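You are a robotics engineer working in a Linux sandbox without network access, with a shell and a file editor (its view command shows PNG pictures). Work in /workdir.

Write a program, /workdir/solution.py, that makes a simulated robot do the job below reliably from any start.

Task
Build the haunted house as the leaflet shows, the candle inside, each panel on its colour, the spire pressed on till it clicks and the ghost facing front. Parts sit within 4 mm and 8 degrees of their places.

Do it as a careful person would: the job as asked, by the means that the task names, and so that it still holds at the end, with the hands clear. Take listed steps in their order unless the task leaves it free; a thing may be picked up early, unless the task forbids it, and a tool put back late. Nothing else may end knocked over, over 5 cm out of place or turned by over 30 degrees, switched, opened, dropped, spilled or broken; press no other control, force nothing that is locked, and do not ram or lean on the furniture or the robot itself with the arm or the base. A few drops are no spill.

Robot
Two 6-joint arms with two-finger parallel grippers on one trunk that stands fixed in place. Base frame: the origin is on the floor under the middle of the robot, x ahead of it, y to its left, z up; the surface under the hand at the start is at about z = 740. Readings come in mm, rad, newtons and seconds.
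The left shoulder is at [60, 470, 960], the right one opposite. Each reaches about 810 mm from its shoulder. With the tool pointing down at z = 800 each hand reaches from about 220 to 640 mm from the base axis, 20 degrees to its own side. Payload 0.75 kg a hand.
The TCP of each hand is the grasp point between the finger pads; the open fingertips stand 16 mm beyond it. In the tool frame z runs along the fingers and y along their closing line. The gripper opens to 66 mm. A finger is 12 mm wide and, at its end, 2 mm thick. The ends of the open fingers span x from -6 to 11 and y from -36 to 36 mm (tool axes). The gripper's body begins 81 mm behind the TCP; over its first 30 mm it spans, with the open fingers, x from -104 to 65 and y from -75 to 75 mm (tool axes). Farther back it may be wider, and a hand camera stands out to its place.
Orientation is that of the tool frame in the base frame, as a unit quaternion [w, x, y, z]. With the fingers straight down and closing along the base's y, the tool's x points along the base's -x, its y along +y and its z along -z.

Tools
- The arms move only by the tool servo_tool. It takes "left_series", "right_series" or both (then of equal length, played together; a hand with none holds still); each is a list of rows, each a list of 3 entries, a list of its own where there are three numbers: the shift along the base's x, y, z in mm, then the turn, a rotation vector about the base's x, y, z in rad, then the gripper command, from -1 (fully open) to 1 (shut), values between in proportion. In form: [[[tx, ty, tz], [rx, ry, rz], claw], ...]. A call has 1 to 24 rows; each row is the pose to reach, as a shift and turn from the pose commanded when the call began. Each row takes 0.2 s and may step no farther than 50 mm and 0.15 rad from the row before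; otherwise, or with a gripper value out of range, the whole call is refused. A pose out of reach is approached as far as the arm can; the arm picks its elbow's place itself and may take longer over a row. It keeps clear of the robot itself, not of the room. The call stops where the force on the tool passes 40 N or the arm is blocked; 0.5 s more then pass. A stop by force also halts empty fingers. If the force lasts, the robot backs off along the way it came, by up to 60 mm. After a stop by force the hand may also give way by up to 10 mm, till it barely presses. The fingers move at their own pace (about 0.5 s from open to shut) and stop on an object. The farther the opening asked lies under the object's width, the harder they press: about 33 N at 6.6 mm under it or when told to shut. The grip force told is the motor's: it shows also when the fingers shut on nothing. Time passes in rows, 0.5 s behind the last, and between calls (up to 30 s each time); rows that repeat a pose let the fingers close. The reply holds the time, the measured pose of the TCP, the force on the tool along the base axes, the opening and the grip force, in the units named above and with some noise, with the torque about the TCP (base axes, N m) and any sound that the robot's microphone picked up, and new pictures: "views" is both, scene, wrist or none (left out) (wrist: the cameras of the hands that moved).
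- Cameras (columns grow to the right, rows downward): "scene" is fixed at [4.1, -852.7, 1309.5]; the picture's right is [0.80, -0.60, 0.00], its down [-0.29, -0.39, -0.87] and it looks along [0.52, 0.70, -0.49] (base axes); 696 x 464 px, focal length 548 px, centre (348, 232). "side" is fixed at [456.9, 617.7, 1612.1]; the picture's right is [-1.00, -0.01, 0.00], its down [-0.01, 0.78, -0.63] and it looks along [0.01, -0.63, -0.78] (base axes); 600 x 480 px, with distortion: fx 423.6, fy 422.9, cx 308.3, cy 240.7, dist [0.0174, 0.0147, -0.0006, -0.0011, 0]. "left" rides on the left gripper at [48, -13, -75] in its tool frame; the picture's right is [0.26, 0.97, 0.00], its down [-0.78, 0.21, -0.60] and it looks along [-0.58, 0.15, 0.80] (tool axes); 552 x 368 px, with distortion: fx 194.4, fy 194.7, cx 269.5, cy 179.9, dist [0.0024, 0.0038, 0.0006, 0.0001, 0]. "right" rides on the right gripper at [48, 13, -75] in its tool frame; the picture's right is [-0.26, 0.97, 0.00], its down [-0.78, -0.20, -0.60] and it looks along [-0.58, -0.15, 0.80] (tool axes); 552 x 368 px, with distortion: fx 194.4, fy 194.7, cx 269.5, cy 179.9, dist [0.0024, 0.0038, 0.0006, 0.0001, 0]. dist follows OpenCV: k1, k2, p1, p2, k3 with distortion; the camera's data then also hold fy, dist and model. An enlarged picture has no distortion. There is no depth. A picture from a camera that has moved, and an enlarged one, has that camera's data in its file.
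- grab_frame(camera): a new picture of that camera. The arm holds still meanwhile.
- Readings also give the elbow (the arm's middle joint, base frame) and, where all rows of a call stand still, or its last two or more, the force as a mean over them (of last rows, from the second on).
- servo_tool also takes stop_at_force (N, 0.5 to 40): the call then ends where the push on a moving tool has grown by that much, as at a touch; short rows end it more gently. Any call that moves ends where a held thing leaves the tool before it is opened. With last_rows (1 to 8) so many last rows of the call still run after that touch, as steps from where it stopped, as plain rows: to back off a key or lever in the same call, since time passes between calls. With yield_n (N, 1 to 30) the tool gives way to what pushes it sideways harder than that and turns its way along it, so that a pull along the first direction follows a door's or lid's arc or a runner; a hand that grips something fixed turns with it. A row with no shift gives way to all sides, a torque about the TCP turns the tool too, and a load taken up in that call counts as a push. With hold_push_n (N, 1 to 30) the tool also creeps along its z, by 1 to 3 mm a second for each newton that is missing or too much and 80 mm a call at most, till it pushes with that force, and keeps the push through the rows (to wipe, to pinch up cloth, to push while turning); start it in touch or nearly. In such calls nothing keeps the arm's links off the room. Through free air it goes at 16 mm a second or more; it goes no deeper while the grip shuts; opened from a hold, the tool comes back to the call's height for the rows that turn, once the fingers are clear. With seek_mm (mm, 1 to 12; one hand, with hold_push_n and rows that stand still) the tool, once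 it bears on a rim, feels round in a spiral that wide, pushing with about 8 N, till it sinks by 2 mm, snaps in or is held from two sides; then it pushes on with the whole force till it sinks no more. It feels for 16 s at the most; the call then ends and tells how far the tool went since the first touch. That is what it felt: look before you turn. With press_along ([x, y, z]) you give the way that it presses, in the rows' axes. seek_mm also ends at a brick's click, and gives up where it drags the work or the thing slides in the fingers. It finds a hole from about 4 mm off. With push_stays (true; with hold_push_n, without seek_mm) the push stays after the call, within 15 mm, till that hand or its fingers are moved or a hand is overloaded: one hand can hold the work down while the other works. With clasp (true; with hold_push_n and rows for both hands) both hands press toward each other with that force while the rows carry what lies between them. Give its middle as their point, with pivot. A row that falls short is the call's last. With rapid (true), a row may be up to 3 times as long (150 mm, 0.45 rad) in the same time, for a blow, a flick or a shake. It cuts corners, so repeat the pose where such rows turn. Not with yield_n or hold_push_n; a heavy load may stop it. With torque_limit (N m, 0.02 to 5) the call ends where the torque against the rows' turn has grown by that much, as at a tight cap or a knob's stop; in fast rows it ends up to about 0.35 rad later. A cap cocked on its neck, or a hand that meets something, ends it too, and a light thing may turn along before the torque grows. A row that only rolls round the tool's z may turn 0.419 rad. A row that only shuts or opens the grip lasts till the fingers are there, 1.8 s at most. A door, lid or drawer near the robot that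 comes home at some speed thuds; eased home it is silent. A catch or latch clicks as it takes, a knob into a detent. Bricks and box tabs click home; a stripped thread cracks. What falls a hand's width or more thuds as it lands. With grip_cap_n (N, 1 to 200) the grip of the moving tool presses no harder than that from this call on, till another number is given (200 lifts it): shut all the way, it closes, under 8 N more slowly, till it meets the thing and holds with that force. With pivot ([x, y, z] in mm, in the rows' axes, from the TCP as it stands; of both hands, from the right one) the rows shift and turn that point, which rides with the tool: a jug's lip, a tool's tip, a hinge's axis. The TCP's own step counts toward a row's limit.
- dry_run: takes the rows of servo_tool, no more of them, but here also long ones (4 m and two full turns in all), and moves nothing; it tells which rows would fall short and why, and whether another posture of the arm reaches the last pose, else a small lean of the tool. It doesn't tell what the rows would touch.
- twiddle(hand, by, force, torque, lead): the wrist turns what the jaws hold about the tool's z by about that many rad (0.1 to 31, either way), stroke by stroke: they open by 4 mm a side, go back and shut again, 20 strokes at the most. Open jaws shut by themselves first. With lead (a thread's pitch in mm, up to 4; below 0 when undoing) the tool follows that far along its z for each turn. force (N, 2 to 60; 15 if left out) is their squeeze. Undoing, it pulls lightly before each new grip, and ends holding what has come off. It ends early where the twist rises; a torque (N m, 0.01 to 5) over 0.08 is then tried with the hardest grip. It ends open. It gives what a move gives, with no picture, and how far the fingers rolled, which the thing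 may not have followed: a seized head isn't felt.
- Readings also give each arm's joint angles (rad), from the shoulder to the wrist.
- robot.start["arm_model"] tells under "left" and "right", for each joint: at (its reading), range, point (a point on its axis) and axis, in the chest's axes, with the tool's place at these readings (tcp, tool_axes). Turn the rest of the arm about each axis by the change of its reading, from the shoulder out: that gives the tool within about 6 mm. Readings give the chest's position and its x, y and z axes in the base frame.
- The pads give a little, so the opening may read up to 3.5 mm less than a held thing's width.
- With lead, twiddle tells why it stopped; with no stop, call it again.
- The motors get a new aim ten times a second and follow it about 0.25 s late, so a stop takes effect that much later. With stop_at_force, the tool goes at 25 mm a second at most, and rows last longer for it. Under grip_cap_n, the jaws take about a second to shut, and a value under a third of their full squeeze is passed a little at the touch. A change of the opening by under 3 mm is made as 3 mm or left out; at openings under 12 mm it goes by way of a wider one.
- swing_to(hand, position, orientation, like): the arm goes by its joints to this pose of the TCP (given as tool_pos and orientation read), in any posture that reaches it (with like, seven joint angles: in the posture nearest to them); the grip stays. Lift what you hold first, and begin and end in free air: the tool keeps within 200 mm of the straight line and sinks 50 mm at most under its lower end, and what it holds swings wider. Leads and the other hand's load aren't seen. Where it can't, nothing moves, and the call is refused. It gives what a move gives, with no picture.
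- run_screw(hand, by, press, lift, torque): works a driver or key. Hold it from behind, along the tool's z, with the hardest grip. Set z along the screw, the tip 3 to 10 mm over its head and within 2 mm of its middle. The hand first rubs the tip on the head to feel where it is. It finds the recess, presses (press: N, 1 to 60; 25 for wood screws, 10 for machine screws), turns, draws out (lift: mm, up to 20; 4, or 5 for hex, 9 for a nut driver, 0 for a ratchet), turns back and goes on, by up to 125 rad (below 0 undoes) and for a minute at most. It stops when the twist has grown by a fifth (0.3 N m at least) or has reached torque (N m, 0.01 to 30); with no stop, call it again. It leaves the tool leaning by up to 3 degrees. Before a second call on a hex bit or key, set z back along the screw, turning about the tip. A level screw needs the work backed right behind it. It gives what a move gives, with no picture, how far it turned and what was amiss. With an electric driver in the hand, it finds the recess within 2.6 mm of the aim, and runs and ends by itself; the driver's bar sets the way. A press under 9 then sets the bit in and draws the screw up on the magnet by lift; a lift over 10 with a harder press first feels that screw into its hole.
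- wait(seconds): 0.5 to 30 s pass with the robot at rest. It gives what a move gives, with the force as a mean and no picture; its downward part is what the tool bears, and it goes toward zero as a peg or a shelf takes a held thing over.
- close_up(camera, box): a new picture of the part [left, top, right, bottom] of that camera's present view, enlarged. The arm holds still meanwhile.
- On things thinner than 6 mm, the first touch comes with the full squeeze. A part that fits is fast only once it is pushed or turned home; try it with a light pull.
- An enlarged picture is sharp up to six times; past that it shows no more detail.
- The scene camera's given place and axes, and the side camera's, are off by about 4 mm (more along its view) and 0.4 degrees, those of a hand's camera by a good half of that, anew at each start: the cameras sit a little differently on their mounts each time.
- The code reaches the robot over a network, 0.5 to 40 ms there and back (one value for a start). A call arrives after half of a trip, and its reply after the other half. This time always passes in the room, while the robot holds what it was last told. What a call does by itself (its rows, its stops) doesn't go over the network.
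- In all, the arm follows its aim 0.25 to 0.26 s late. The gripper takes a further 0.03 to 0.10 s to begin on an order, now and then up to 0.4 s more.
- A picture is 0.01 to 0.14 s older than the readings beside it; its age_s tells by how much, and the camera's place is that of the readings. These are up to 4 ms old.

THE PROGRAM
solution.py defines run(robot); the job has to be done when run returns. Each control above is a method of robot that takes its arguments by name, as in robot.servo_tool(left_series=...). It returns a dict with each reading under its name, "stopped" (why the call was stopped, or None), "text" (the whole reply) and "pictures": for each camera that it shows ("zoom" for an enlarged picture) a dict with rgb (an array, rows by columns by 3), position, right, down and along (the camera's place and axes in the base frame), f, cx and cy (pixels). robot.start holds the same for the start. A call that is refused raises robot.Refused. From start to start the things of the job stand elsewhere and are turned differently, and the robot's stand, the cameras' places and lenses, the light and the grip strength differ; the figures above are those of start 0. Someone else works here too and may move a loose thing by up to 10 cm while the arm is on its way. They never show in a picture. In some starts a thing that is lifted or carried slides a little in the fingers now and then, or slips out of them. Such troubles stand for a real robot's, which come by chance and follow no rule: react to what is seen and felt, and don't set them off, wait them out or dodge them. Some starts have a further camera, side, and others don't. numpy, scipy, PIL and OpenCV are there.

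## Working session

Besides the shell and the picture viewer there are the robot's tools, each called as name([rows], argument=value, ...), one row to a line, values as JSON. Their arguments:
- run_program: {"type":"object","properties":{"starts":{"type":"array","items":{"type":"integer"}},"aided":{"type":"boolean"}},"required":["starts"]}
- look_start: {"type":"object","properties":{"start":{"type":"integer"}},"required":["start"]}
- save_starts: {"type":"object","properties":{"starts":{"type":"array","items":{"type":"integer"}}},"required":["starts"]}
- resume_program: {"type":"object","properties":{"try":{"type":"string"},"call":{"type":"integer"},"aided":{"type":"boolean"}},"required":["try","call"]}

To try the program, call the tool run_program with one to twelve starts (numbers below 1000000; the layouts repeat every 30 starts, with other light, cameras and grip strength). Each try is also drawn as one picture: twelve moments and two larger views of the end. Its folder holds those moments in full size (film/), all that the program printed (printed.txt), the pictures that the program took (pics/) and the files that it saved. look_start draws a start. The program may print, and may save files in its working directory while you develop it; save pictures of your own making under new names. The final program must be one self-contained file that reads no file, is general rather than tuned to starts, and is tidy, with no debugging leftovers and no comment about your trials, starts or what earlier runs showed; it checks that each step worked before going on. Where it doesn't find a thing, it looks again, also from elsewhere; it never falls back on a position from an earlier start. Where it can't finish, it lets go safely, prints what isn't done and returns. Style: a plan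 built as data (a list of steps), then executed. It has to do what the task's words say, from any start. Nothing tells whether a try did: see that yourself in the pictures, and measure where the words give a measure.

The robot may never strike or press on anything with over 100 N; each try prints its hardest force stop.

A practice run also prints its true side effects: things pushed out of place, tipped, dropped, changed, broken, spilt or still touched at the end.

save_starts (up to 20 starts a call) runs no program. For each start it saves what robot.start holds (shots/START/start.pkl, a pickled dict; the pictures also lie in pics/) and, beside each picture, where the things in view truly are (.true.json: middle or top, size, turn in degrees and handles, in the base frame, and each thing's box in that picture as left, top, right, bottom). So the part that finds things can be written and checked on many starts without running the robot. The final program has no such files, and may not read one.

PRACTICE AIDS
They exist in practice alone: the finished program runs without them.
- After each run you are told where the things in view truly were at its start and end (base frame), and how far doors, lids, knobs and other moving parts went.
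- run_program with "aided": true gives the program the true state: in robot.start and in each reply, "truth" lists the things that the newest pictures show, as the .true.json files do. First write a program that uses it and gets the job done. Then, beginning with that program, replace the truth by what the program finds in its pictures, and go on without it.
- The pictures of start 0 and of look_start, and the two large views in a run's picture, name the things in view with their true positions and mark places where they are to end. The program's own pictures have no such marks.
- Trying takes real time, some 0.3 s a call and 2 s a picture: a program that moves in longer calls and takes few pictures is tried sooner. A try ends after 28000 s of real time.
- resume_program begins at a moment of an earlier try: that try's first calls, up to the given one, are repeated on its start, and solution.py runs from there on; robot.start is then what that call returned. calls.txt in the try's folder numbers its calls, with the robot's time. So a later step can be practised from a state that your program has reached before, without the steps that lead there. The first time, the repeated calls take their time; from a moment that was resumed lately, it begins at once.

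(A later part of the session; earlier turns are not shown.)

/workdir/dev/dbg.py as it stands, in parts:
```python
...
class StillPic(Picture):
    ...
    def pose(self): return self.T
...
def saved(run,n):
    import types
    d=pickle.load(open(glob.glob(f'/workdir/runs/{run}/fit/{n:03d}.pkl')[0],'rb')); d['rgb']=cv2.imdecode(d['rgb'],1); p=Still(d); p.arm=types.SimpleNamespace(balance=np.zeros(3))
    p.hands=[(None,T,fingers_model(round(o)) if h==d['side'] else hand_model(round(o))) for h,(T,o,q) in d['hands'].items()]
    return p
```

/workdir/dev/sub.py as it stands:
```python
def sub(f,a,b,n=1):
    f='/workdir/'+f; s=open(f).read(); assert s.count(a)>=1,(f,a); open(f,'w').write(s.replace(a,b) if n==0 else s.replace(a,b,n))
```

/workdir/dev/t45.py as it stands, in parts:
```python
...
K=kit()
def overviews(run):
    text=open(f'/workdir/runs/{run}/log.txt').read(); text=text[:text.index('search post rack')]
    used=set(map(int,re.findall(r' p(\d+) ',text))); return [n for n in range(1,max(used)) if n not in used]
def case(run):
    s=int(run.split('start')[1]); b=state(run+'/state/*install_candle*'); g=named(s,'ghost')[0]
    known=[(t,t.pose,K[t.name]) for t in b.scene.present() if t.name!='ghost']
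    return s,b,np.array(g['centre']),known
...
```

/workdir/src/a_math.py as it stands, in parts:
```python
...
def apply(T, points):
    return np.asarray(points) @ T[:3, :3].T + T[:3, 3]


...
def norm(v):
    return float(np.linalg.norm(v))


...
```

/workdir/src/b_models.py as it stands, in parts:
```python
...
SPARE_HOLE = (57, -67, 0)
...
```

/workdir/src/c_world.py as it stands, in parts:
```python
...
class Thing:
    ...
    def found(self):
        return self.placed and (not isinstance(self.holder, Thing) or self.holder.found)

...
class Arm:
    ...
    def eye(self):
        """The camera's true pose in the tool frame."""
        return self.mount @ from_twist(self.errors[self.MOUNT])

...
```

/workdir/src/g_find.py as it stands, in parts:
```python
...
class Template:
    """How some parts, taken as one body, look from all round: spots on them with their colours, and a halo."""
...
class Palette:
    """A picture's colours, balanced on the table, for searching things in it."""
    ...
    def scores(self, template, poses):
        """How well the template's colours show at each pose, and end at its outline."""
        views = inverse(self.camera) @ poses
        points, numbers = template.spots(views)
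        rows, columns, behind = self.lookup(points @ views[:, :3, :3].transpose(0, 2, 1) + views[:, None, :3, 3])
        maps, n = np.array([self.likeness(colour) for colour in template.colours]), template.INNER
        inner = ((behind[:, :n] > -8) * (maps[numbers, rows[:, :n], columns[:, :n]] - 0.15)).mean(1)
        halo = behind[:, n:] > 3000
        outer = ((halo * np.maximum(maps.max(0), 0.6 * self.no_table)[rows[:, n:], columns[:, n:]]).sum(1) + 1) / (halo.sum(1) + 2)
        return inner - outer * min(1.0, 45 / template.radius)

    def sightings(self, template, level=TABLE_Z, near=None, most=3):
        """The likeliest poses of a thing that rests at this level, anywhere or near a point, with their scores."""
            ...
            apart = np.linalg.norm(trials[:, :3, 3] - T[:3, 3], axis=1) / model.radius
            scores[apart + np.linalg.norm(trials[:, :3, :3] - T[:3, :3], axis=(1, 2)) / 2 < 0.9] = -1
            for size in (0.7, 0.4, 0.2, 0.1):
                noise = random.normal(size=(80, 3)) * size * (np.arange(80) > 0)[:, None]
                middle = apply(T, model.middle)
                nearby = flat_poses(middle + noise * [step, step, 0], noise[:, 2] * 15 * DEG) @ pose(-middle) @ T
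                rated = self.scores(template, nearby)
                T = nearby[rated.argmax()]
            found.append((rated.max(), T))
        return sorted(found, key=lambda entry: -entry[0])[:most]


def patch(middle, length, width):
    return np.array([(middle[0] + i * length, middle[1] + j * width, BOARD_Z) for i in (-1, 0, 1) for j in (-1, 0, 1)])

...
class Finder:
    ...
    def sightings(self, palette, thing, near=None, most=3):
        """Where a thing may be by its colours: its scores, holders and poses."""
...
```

```bash
cd /workdir && cat src/j_build.py src/z_plan.py; cat dev/build.py dev/hooks.py dev/st.py
```

```text
# ---------------------------------------------------------------- the job

SHIFT_ALLOWED, TURN_ALLOWED, TRIES = 3.2, 6.5 * DEG, 7


@dataclass
class Step:
    action: str
    part: str
    seat: tuple = None      # x, y, z and the turn in degrees, in the base's frame
    handle: str = None      # the part by which a board is slid
    leash: float = 0.0      # how far it may be slid


class Builder:
    """Carries out the steps of a plan."""

    def __init__(self, robot, plan):
        self.scene = scene = Scene(robot)
        self.mover, self.router = Mover(scene), Router(scene)
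        self.finder = Finder(scene, self.mover)
        self.handler = Handler(scene, self.mover, self.finder)
        self.base = scene.things['base']
        self.seats = {scene.things[step.part]: flat_pose(*step.seat[:3], step.seat[3] * DEG) for step in plan if step.seat}

    def persist(self, attempt, failure):
        """Repeats an attempt until it tells that all is well."""
        for _ in range(TRIES):
            try:
                if attempt():
                    return
            except Trouble as trouble:
                print(f'{trouble}; trying again')
                L('TROUBLE', trouble)
                if isinstance(trouble, Lost):
                    trouble.thing.missed = True
        raise Stuck(failure)

    def locate(self, *things):
        for thing in things:
            if (thing.missed or not thing.found) and not (self.finder.find_again(thing) or self.finder.find_again(thing)):
                raise Stuck(f'the {thing.name} is nowhere to be seen')

    def seated(self, thing):
        """Whether a part has been seen to sit in its place."""
        if not thing.found or thing.missed or thing.holder in self.scene.arms or thing.model.snap and not thing.fast:
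            return False
        local, model = inverse(self.base.pose) @ thing.pose, thing.model
        turn = min(norm(gap(T, self.seats[thing])[3:]) for T in model.alike(local, 180))
        return norm(apply(local, model.middle) - apply(self.seats[thing], model.middle)) < SHIFT_ALLOWED and turn < TURN_ALLOWED

    def open_jobs(self):
        return [(thing, seat) for thing, seat in self.seats.items() if thing.found and not self.seated(thing)]

    # moving parts

    def plan_route(self, thing, ends, shunned, direct=False):
        holds, cost = self.router.route(thing, ends, shunned, direct)
        L('route', thing.name, round(cost, 1), [hold.arm.side for hold in holds])
        if not np.isfinite(cost):
            raise Trouble(f'there is no way to move the {thing.name}')
        return holds

    def pick_up(self, thing, hold, shunned):
        if thing.holder not in self.scene.arms:
            shunned.append(hold)
            self.handler.take(thing, hold)

    def set_down(self, arm, T):
        """Stands the held thing on the lawn or on the table."""
        host = self.base if T[2, 3] + arm.held.model.low[2] > BOARD_Z else None
        self.handler.put(arm, host, inverse(frame_of(host)) @ T, 0)

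    def carry(self, thing, shunned):
        """Takes a part to its seat, or to where it is set down on its way there."""
        before, model = self.base.pose, thing.model
        holds = self.plan_route(thing, [before @ self.seats[thing]], shunned)
        if model.snap and thing.holder is self.base and norm(thing.local[:3, 3] - self.seats[thing][:3, 3]) < 2 * model.snap:
            return self.handler.press_again(thing, holds[0])
        self.pick_up(thing, holds[0], shunned)
        if thing.name == 'ghost' and not model.turns:
            return self.show_face(holds[0].arm, shunned)
        if len(holds) > 1 and model.stands:
            return self.set_down(holds[0].arm, holds[0].end)
        if len(holds) > 1:
            self.handler.pass_on(thing, *holds)
        self.handler.put(holds[-1].arm, self.base, inverse(before) @ holds[-1].end, model.entry)

    def stand_aside(self, thing, shunned, spots):
        holds = self.plan_route(thing, spots, shunned, direct=True)
        self.pick_up(thing, holds[0], shunned)
        self.set_down(holds[0].arm, holds[0].end)

    # the ghost's face

    def look_for_face(self, ghost):
        """Looks at the standing ghost from more sides."""
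        arm, seen = self.finder.viewer(ghost.pose[:3, 3]), []
        while len(seen) < 3 and not ghost.model.turns:
            def bias(sights):
                return sum((4 * np.maximum(unit(sights * [1, 1, 0]) @ sight, 0) for sight in seen), np.zeros(len(sights)))

            if self.mover.watch(arm, landmarks(ghost), 190, slope=28, bias=bias):
                self.handler.expect(arm, ghost, NUDGED)
            seen.append(unit((ghost.pose - arm.pose @ arm.eye)[:3, 3] * [1, 1, 0]))

    def show_face(self, arm, shunned):
        """Shows the held ghost to the other hand, and stands it elsewhere if its face stays hidden."""
        ghost, other = arm.held, self.scene.other(arm)
        for swing in (0, 35, -35):
            if not ghost.model.turns:
                tool = pose((400, arm.flank * 90, 980), tool_axes((swing - 65 * arm.flank) * DEG, 60 * DEG))
                self.mover.make_way(arm, [arm.posture(tool)])
                self.mover.travel(arm, arm.posture(tool))
                front = unit(tool_axes(-65 * arm.flank * DEG, 100 * DEG)[:, 2])
                if self.mover.watch(other, landmarks(ghost), 190, slope=20, bias=lambda sights: 5 * (1 + sights @ front)):
                    self.handler.look_at(other, ghost, SLID)
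        if not ghost.model.turns:
            self.stand_aside(ghost, shunned, self.router.free_spots(ghost))

    # the steps

    def survey(self, step):
        self.finder.survey()

    def install(self, step):
        thing, shunned = self.scene.things[step.part], []

        def attempt():
            self.locate(self.base, thing)
            if thing.name == 'ghost' and thing.holder not in self.scene.arms:
                self.look_for_face(thing)
            if not self.seated(thing):
                self.carry(thing, shunned)
            return self.seated(thing)

        self.persist(attempt, f'the {thing.name} is not in its place')

    def slide(self, step):
        """Slides a board to where the hands reach better, if that is worth it; the pumpkin makes room."""
        host, handle, pumpkin = (self.scene.things[name] for name in (step.part, step.handle, 'pumpkin'))
        home, moves, shunned = host.pose, [], []

        def attempt():
            self.locate(host, handle, pumpkin)
            if len(moves) > 2:
                return True
            move, gain = self.router.best_tow(self.open_jobs(), host, handle, home, step.leash, [pumpkin])
            L('tow', gap(host.pose, move @ host.pose) * [1, 1, 1, 57, 57, 57], gain)
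            if gain <= 0:
                return True
            swept = Space([(between(host.pose, move @ host.pose, share), host.model) for share in (0.35, 0.7, 1)], 0)
            if pumpkin.holder is not host and swept.clearance([(pumpkin.pose, pumpkin.model)], 8) < 8:
                self.stand_aside(pumpkin, shunned, self.router.spots_to_wait(pumpkin, self.seats, move, swept))
            moves.append(move)
            self.handler.tow(host, handle, *self.router.tow_hold(host, handle, move))
            host.missed = True
            return False

        self.persist(attempt, f'the {host.name} cannot be slid')

    def inspect(self, step):
        """Looks the house over from both sides, and puts back what has come off."""
        points, seen = np.concatenate([landmarks(part) for part in self.seats]), {}
        for arm in self.scene.arms:
            self.mover.park(self.scene.other(arm))
            for slope in (25, 50):
                if self.finder.look_from_elsewhere(arm, points, 330, slope=slope, through=self.scene.present()):
                    picture = self.scene.picture(arm, around(points, 20))
                    self.finder.track(picture, self.base, NUDGED)
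                    for part in self.seats:
                        fit = self.scene.fit(picture, part)
                        if fit.edges and len(fit.edges) > 30:
                            seen[part] = max(seen.get(part, 0), fit.share)
        L('INSPECT', {part.name: round(float(share), 2) for part, share in seen.items()})

    def rest(self):
        """Puts down what the hands hold, and takes them clear."""
        for arm in self.scene.arms:
            try:
                if arm.held:
                    self.stand_aside(arm.held, [], self.router.free_spots(arm.held))
                self.mover.park(arm)
            except Trouble as trouble:
                print(trouble)


PLAN = [
    Step('survey', 'base'),
    Step('install', 'candle', (0, 40, -14, 0)),
    Step('slide', 'base', handle='candle', leash=180),
    Step('install', 'post 1', (-50, -10, 0, 0)),
    Step('install', 'post 2', (50, -10, 0, 0)),
    Step('install', 'post 3', (-50, 90, 0, 0)),
    Step('install', 'post 4', (50, 90, 0, 0)),
    Step('slide', 'panel rack', handle='fence 1', leash=42),
    Step('install', 'yellow panel', (-50, 40, 0, 90)),
    Step('install', 'green panel', (0, 90, 0, 0)),
    Step('install', 'orange panel', (0, -10, 0, 0)),
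    Step('install', 'purple panel', (50, 40, 0, 90)),
    Step('install', 'ceiling', (0, 40, 100, 0)),
    Step('install', 'roof', (0, 40, 106, 0)),
    Step('install', 'spire', (0, 40, 176, 0)),
    Step('install', 'pumpkin', (-50, -56, 0, 0)),
    Step('install', 'ghost', (106, -25.6, 0, 0)),
    Step('install', 'tree', (-108, 40, 0, 0)),
    Step('install', 'fence 1', (-85, -95, 0, 0)),
    Step('install', 'fence 2', (85, -95, 0, 0)),
    Step('inspect', 'base'),
]


def run(robot):
    builder = Builder(robot, PLAN)
    for number, step in enumerate(PLAN):
        try:
            L('=====', step.action, step.part, builder)
            getattr(builder, step.action)(step)
        except (Stuck, Trouble, robot.Refused) as trouble:
            print(f'Stopped: {trouble}. Not done:', ', '.join(f'{left.action} {left.part}' for left in PLAN[number:]))
            break
    else:
        print('The haunted house is built.')
    builder.rest()
"build.py final | dev | resume RUNDIR STATEFILE : writes solution.py"
import sys,glob,re
mode=sys.argv[1]
src=''.join(open(f).read() for f in sorted(glob.glob('/workdir/src/[a-z]_*.py')))
if mode=='final':
    src=re.sub(r'^ *L\(.*\)\n','',src,flags=re.M)
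else:
    src+='''

import sys; sys.path.insert(0,'/workdir/dev')
import hooks
_run=run
def run(robot):
    hooks.main(globals(),robot,_run,%r)
'''%(sys.argv[2] if mode=='resume' else None)
compile(src,'solution.py','exec'); open('/workdir/solution.py','w').write(src); print(len(src.split('\n')),'lines')
"development logging: wraps the classes in the namespace g"
import time,pickle,os,cv2,numpy as np
def install(g,truth=None):
    t0=time.time(); log=open('log.txt','w'); st=dict(n=0,pic=None,im=None); os.makedirs('fit',exist_ok=True)
    np.set_printoptions(precision=1,suppress=True,linewidth=200)
    def L(*a): print('%4d'%(time.time()-t0),*a,file=log,flush=True)
    g['L']=L; Scene,Arm,gap,inverse=g['Scene'],g['Arm'],g['gap'],g['inverse']
    def wrap(cls,name,after=None,before=None):
        f=getattr(cls,name)
        def w(self,*a,**k):
            if before: before(self,*a,**k)
            r=f(self,*a,**k)
            if after: after(r,self,*a,**k)
            return r
        setattr(cls,name,w)
    def pic(p,sc,arm,points=None):
        st['n']+=1; p.n=st['n']; p.im=cv2.resize(p.rgb[:,:,::-1],None,fx=1.5,fy=1.5,interpolation=cv2.INTER_CUBIC); cv2.imwrite('fit/%03d.jpg'%p.n,p.im)
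        pickle.dump(dict(rgb=cv2.imencode('.png',p.rgb)[1],f=p.f,centre=p.centre,T=p.pose,side=arm.side,hands={a.side:(a.pose,a.opening,a.q) for a in sc.arms},things={t.name:t.pose for t in sc.present()}),open('fit/%03d.pkl'%p.n,'wb'))
    wrap(Scene,'picture',pic)
    def fit(f,sc,p,t,laden=False):
        L('  p%d %s %s sh %.2f n %d su %.0f'%(p.n,p.arm.side[0],t.name,f.share,f.count,f.surprise),gap(t.pose,f.pose)*[1,1,1,57,57,57])
        if f.edges is not None:
            u,_,_=f.edges.drawn(p,inverse(p.pose)@f.pose)
            for q,ok in zip((u+.5)*1.5-.5,f.good): cv2.circle(p.im,(int(q[0]*16),int(q[1]*16)),14,(0,255,0) if ok else (0,0,255),-1,cv2.LINE_AA,4)
        cv2.putText(p.im,'%d %s %s %.2f'%(p.n,p.arm.side[0],t.name,f.share),(4,20+20*getattr(p,'k',0)),0,.7,(255,0,255),2); p.k=getattr(p,'k',0)+1
        cv2.imwrite('fit/%03d.jpg'%p.n,p.im)
    wrap(Scene,'fit',fit)
    def moved(r,a,reply):
        a.calls=getattr(a,'calls',0)+1
        if a.stopped: L('  STOP',a.side,a.stopped)
        for line in reply['text'].split('\n'):
            if 'sound' in line.lower() or 'click' in line.lower() or 'thud' in line.lower(): L('  SOUND',line[:200])
    def moved0(a,reply):
        if reply['stopped']: L('  STOP',a.side,reply['stopped'],'opening',reply[a.side+'_opening'],a.pose[:3,3])
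        for line in reply['text'].split('\n'):
            if any(w in line.lower() for w in('sound','click','thud','hear')): L('  SOUND',line[:200])
    wrap(Arm,'moved',None,moved0)
    rec=open('follow.pkl','wb'); f0=Arm.follow
    def follow(a,path,free=True,push=np.zeros(3),rest=1):
        q0,l0,bs=a.q.copy(),a.lag(),0; r=f0(a,path,free,push,rest)
        pickle.dump(dict(side=a.side,q0=q0,lag0=l0,path=np.array(path),q=a.q,lag=a.lag(),shift=bs,band=a.band(a.q),free=free,push=push,held=a.held and a.held.name,w=a.chain.weight(a.q),t=time.time()-t0,force=a.force),rec); rec.flush()
        return r
    Arm.follow=follow
    return wrap,L

class Counted:
    "counts the calls, for resuming"
    def __init__(s,robot,n=0): s.__dict__.update(robot=robot,n=n,start=robot.start,Refused=robot.Refused)
    def __getattr__(s,k):
        f=getattr(s.robot,k)
        def w(*a,**kw):
            s.n+=1
            return f(*a,**kw)
        return w

import sys,types,traceback
def as_module(g):
    m=types.ModuleType('hh'); m.__dict__.update(g); sys.modules['hh']=m
    for v in g.values():
        if isinstance(v,type) and v.__module__==g['__name__']: v.__module__='hh'
def dump(name,robot,obj):
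    class P(pickle.Pickler):
        def persistent_id(s,o): return 'robot' if o is robot else None
    os.makedirs('state',exist_ok=True)
    P(open('state/%04d_%s.pkl'%(robot.n,name.replace(' ','_')),'wb')).dump(obj)
def load(path,robot):
    class U(pickle.Unpickler):
        def persistent_load(s,k): return robot
    robot.n=int(os.path.basename(path)[:4])
    return U(open(path,'rb')).load()
def main(g,robot,run,resume):
    wrap,L0=install(g); robot=Counted(robot); as_module(g); B=g['Builder']; gap,inverse=g['gap'],g['inverse']; t0=time.time()
    def L(*a):
        if a[0]=='=====':
            dump(a[1]+'_'+a[2],robot,a[3]); a=a[:3]+(robot.n,'cpu',int(time.process_time()))
        L0(*a)
    g['L']=L
    wrap(g['Finder'],'search',lambda r,f,t,near=None:L('search',t.name,r))
    def installed(r,b,step):
        t=b.scene.things[step.part]; S=b.base.pose@b.seats[t]
        L('PLACED',t.name,min((gap(T,S)*[1,1,1,57,57,57] for T in t.model.alike(t.pose,180)),key=lambda x:np.abs(x[3:]).sum()))
    wrap(B,'install',installed)
    if resume:
        import glob
        off=lambda f:sum(np.abs(a.q-np.array(robot.start[a.side+'_joint angles'])[[0,1,3,4,5,6]]).sum() for a in load(f,robot).scene.arms)
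        resume=min([f for p in resume.split(',') for f in glob.glob('/workdir/runs/'+p)],key=off); L0('resume',resume,off(resume))
        b=load(resume,robot); fresh=g['kit']()
        for n,t in b.scene.things.items(): t.model=g['ghost_model'](bool(t.model.turns)) if n=='ghost' else fresh[n]
        for t in b.scene.things.values(): t.__dict__.setdefault('home',None)
        b.seats={b.scene.things[s.part]:g['flat_pose'](*s.seat[:3],s.seat[3]*g['DEG']) for s in g['PLAN'] if s.seat}
        g['Builder']=lambda robot,plan:b
        k=[(s.action+'_'+s.part).replace(' ','_') for s in g['PLAN']].index(os.path.basename(resume)[5:-4]); g['PLAN']=g['PLAN'][k:k+int(open('/workdir/dev/nsteps').read())]
    try: run(robot)
    except Exception:
        L(traceback.format_exc()); print(traceback.format_exc()[-600:])
    L('END',robot.n,'cpu',int(time.process_time())); print('time',int(time.time()-t0),'cpu',int(time.process_time()))
"load a dumped state offline"
from dbg import *
import core,hooks,sys,types
sys.modules['hh']=core
class R:
    class Refused(Exception): pass
def state(pattern):
    return hooks.load(sorted(glob.glob('/workdir/runs/'+pattern))[0],R())
def follows(run):
    f=open(glob.glob(f'/workdir/runs/{run}/follow.pkl')[0],'rb'); out=[]
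    while True:
        try: out.append(pickle.load(f))
        except EOFError: return out
core.L=lambda *a:None
```

```bash
cd /workdir && cat dev/t45.py dev/sub.py dev/t48.py dev/off.py dev/t24.py; ls runs | tail -15; ls dev
```

```text
from st import *
from lay import *
from mont import mont
import sys,re
K=kit()
def overviews(run):
    text=open(f'/workdir/runs/{run}/log.txt').read(); text=text[:text.index('search post rack')]
    used=set(map(int,re.findall(r' p(\d+) ',text))); return [n for n in range(1,max(used)) if n not in used]
def case(run):
    s=int(run.split('start')[1]); b=state(run+'/state/*install_candle*'); g=named(s,'ghost')[0]
    known=[(t,t.pose,K[t.name]) for t in b.scene.present() if t.name!='ghost']
    return s,b,np.array(g['centre']),known
if __name__=='__main__':
  ims=[]; tpl=Template([(np.eye(4),K['ghost'])])
  for run in sys.argv[1:]:
    s,b,c,known=case(run); out=[]
    for n in overviews(run):
        p=saved(run,n); pal=Palette(p,p.pose,[(1,T,m) for _,T,m in p.hands]+known); S=pal.sightings(tpl,most=5)
        for sc,T in S:
            m=apply(T,K['ghost'].middle); out.append((sc,n,m,norm((m-c)[:2])<25,T[2,2]<.9))
        u=p.pixels(apply(inverse(p.pose),c))
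        if p.holds(u,20):
            im=p.rgb[:,:,::-1].copy(); lk=(pal.likeness(tpl.colours[0])*255).astype(np.uint8)[...,None].repeat(3,2)
            cv2.circle(lk,tuple(u.astype(int)),30,(0,255,0)); 
            for sc,T in S: cv2.circle(lk,tuple(p.pixels(apply(inverse(p.pose)@T,K['ghost'].middle)).astype(int)),3,(0,0,255),-1)
            ims+=[im,lk]
    print(run,c,' '.join('%.2f%s%s(%d,%d)'%(o[0],'*'*o[3],'L'*int(o[4]),*o[2][:2]) for o in sorted(out,key=lambda o:-o[0])[:8]))
  mont(ims[:24],'/workdir/v/a.png',4,490)
def sub(f,a,b,n=1):
    f='/workdir/'+f; s=open(f).read(); assert s.count(a)>=1,(f,a); open(f,'w').write(s.replace(a,b) if n==0 else s.replace(a,b,n))
from off import *
for s in range(30):
    rb,sc=world(s); th=sc.things; o=[]
    gone=[th[n] for n in ('candle',)]
    for n in ('yellow panel','green panel','orange panel','purple panel','tree'):
        t=th[n]; gone.append(t); g=fitting_grasps(t.model)
        c=Station(sc.arms,g,t.model.alike(t.pose),LIFT,sc.space(but=gone)).cheapest()[0]; o.append(c.min())
    y=th['yellow panel'].pose; print(s,y[:2,3].round(),round(yaw_of(y)/DEG),'rack',th['panel rack'].pose[:2,3].round(),'back',round(sc.back),np.round(o,1),'pumpkin',th['pumpkin'].found and th['pumpkin'].pose[:2,3].round())
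from fake import *
from lay import *
SEATS=[('candle',(0,40,-14),0),('post 1',(-50,-10,0),0),('post 2',(50,-10,0),0),('post 3',(-50,90,0),0),('post 4',(50,90,0),0),
 ('yellow panel',(-50,40,0),90),('green panel',(0,90,0),0),('orange panel',(0,-10,0),0),('purple panel',(50,40,0),90),('ceiling',(0,40,100),0),('roof',(0,40,106),0),('spire',(0,40,176),0),
 ('pumpkin',(-50,-56,0),0),('ghost',(106,-25.6,0),0),('tree',(-108,40,0),0),('fence 1',(-85,-95,0),0),('fence 2',(85,-95,0),0)]
def world(s):
    rb=Fake(s); sc=Scene(rb); rb.bind(sc); P=true_poses(s)
    f=f'/workdir/runs/015_start{s}/things.pkl'
    if os.path.exists(f):
        d=pickle.load(open(f,'rb')); P['pumpkin']=flat_pose(*d['pumpkin'][0][:2,3],740)
    elif s==20: P['pumpkin']=pose((231,-252,740))
    if 'ghost' not in P:
        g=named(s,'ghost')[0]; P['ghost']=flat_pose(*g['centre'][:2],740,g['yaw']*DEG)@sc.things['ghost'].model.rests[1]
    sc.things['ghost'].model=ghost_model(True)
    for n,T in P.items():
        t=sc.things[n]
        if t.holder is None: t.put(None,T,spread(.3,.3,.3,.3))
    corners=np.concatenate([apply(t.pose,t.model.corners) for t in sc.present()])
    sc.floor,sc.front,sc.back=TABLE_Z,corners[:,0].min(),corners[:,0].max()+10
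    return rb,sc
def rehearse(sc,verbose=False):
    ro=Router(sc); base=sc.things['base']; out=[]
    for n,p,y in SEATS:
        t=sc.things[n]; seat=flat_pose(*p,y*DEG)
        if t.found:
            t0=time.time(); H,c=ro.route(t,[base.pose@seat]); out.append((n,c,''.join(h.arm.side[0] for h in H),time.time()-t0))
        t.put(base,seat,spread(.3,.3,.3,.3))
    return out
def show(out): return ' '.join('%s:%s%.1f'%(n[:2]+n[-1],a,c) for n,c,a,t in out)+' t=%.0f'%sum(o[3] for o in out)
if __name__=='__main__':
    import sys
    for s in map(int,sys.argv[1:]):
        rb,sc=world(s); print(s,show(rehearse(sc)))
from off import *
import sys
for s in map(int,sys.argv[1:]):
    rb,sc=world(s); ro=Router(sc); th=sc.things; base=th['base']; t0=time.time()
    jobs=[(th[n],flat_pose(*p,y*DEG)) for n,p,y in SEATS if th[n].found]
    c=ro.route(th['candle'],[base.pose@jobs[0][1]])[1]; th['candle'].put(base,jobs[0][1],spread(1,1,1,1)); o=f'{s:2d} c{c:.1f} fr{sc.front:.0f}'
    for host,handle,leash in((base,th['candle'],180),(th['panel rack'],th['fence 1'],44)):
        M,g=ro.best_tow(jobs[1:],host,handle,host.pose,leash,[th['pumpkin']]); d=gap(host.pose,M@host.pose); host.put(None,M@host.pose,spread(1,1,1,1)); o+=' (%d,%d,%d)'%(d[0],d[1],d[5]/DEG)
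    o+=' min%d t%.0f '%(apply(base.pose,base.model.corners)[:,0].min(),time.time()-t0)
    pk=th['pumpkin']
    if pk.found and Space([(base.pose,base.model)],0).clearance([(pk.pose,pk.model)])<5: pk.put(base,pose((105,80,0)),spread(1,1,1,1)); o+='aside'
    SE=SEATS.pop(0); r=rehearse(sc); SEATS.insert(0,SE)
    print(o,show([x for x in r if x[1]>3.5 or len(x[2])>1]),flush=True)
021_start7
021_start8
022_start0
023_start1
023_start10
023_start11
023_start12
023_start13
023_start14
023_start15
023_start2
023_start3
023_start5
023_start6
023_start9
W.pkl
__pycache__
build.py
cal.pkl
core.py
dbg.py
exp_full.py
fake.py
fol.py
hooks.py
lay.py
mont.py
nsteps
off.py
opt.py
plot.py
rect.py
refit.py
shares.py
st.py
sub.py
t1.py
t10.py
t11.py
t12.py
t13.py
t14.py
t15.py
t16.py
t17.py
t18.py
t19.py
t2.py
t20.py
t21.py
t22.py
t23.py
t24.py
t25.py
t26.py
t27.py
t27x.py
t28.py
t29.py
t3.py
t30.py
t31.py
t32.py
t33.py
t34.py
t35.py
t36.py
t37.py
t38.py
t39.py
t4.py
t40.py
t41.py
t42.py
t43.py
t44.py
t45.py
t46.py
t47.py
t48.py
t5.py
t6.py
t7.py
t8.py
t9.py
xl.py
```

```bash
cd /workdir/dev && cp -r ../src ../src_bak3 && python - <<'E'
from sub import sub
sub('src/g_find.py',"""        halo = behind[:, n:] > 3000
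        outer = ((halo * np.maximum(maps.max(0), 0.6 * self.no_table)[rows[:, n:], columns[:, n:]]).sum(1) + 1) / (halo.sum(1) + 2)
""","""        halo, bare, at = behind[:, n:] > -40, behind[:, n:] > 3000, (rows[:, n:], columns[:, n:])
        outer = ((halo * np.maximum(maps.max(0)[at], 0.6 * bare * self.no_table[at])).sum(1) + 1) / (halo.sum(1) + 2)
""")
sub('src/g_find.py',"""            found.append((rated.max(), T))
        return sorted(found, key=lambda entry: -entry[0])[:most]
""","""            found.append((rated.max(), T))
        found.sort(key=lambda entry: -entry[0])
        return [(score, T) for k, (score, T) in enumerate(found)
                if not any(norm((T - other)[:3, 3]) < 0.4 * model.radius and np.allclose(T[:3, :3], other[:3, :3], atol=0.4)
                           for _, other in found[:k])][:most]
""")
E
cat > t49.py <<'E'
from t45 import *
tpl=Template([(np.eye(4),K['ghost'])])
for run in sys.argv[1:]:
    s,b,c,known=case(run); out=[]; rack=[]
    for n in overviews(run):
        p=saved(run,n); pal=Palette(p,p.pose,[(1,T,m) for _,T,m in p.hands]+known); S=pal.sightings(tpl,most=5)
        for sc,T in S:
            m=apply(T,K['ghost'].middle); out.append((sc,n,m,norm((m-c)[:2])<25,T[2,2]<.9))
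        T=b.scene.things['post rack'].pose@pose(SPARE_HOLE); rack.append(pal.scores(tpl,T[None])[0])
    print(run,c.round(),'inrack' if norm((T[:3,3]-c)[:2])<10 else '      ',np.round(rack,2).tolist(),' '.join('%.2f%s%s(%d,%d)'%(o[0],'*'*o[3],'L'*int(o[4]),*o[2][:2]) for o in sorted(out,key=lambda o:-o[0])[:6]),flush=True)
E
python t49.py 023_start{1,2,3,5,6,9,10,11,12,13,14,15}
```

```text
023_start1 [ 523. -555.  754.]        [-0.5, -0.5, -0.5, -0.18, -0.18, -0.5] 0.49*L(521,-556) 0.45*L(524,-560) 0.41*L(532,-562) 0.40*L(526,-562) 0.39*L(524,-560) 0.38*L(516,-557)
023_start2 [ 498. -395.  780.] inrack [-0.5, -0.5, -0.5, 0.3, 0.43, 0.46] 0.55*(495,-399) 0.54*(502,-390) 0.45*(506,-389) 0.37(324,183) 0.36*L(505,-396) 0.34*L(517,-401)
023_start3 [ 514. -540.  773.]        [-0.5, -0.5, -0.5, -0.18, -0.18, -0.09] 0.57*(513,-544) 0.56*L(528,-537) 0.55*L(529,-537) 0.55*(514,-544) 0.51*L(522,-540) 0.47*L(522,-540)
023_start5 [ 578. -439.  773.]        [-0.27, -0.5, -0.18, -0.17, -0.17, -0.18] 0.54*L(595,-426) 0.51L(603,-420) 0.49*(577,-436) 0.49*L(590,-426) 0.47*(575,-436) 0.44L(595,-418)
023_start6 [ 534. -506.  780.] inrack [-0.5, -0.5, -0.5, 0.28, 0.34, -0.5] 0.48*(538,-502) 0.41*(539,-501) 0.37L(559,-495) 0.36*L(551,-496) 0.30L(701,-2) 0.29L(708,113)
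023_start9 [ 519. -465.  773.]        [-0.5, -0.5, -0.5, -0.18, -0.18, -0.18] 0.65*(522,-467) 0.62*L(533,-460) 0.60*L(539,-462) 0.58*L(538,-462) 0.58*(521,-469) 0.57*L(529,-461)
023_start10 [ 553. -423.  780.] inrack [-0.17, -0.5, -0.5, 0.27, 0.23, -0.08] 0.40*(575,-416) 0.39*(572,-415) 0.35(584,-407) 0.34L(580,-425) 0.28L(578,-419) 0.27L(582,-418)
023_start11 [ 562. -407.  780.] inrack [-0.13, -0.5, -0.5, 0.3, 0.45, 0.38] 0.49*(570,-407) 0.49*(571,-398) 0.37*L(573,-405) 0.37L(707,38) 0.37L(709,125) 0.36*(574,-403)
023_start12 [ 447. -449.  773.]        [-0.22, -0.5, -0.1, -0.18, -0.18, -0.18] 0.53*(461,-448) 0.52L(476,-432) 0.52*(455,-448) 0.52L(471,-437) 0.33L(479,-435) 0.32L(473,-448)
023_start13 [ 406. -470.  773.]        [-0.5, -0.5, -0.5, -0.18, -0.18, -0.18] 0.63*(411,-465) 0.56*(413,-464) 0.55*L(422,-457) 0.54*L(421,-457) 0.53*L(417,-461) 0.46*L(414,-464)
023_start14 [ 484. -289.  780.] inrack [-0.5, -0.5, -0.5, 0.3, 0.38, 0.35] 0.48(382,317) 0.47L(508,-278) 0.46*(492,-285) 0.44*(495,-283) 0.44L(510,-278) 0.38L(276,-684)
023_start15 [ 502. -400.  780.] inrack [-0.5, -0.5, 0.08, 0.4, 0.39, 0.13] 0.51*(508,-397) 0.48*(509,-395) 0.39L(735,208) 0.38L(731,103) 0.38L(721,189) 0.38L(734,206)
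```

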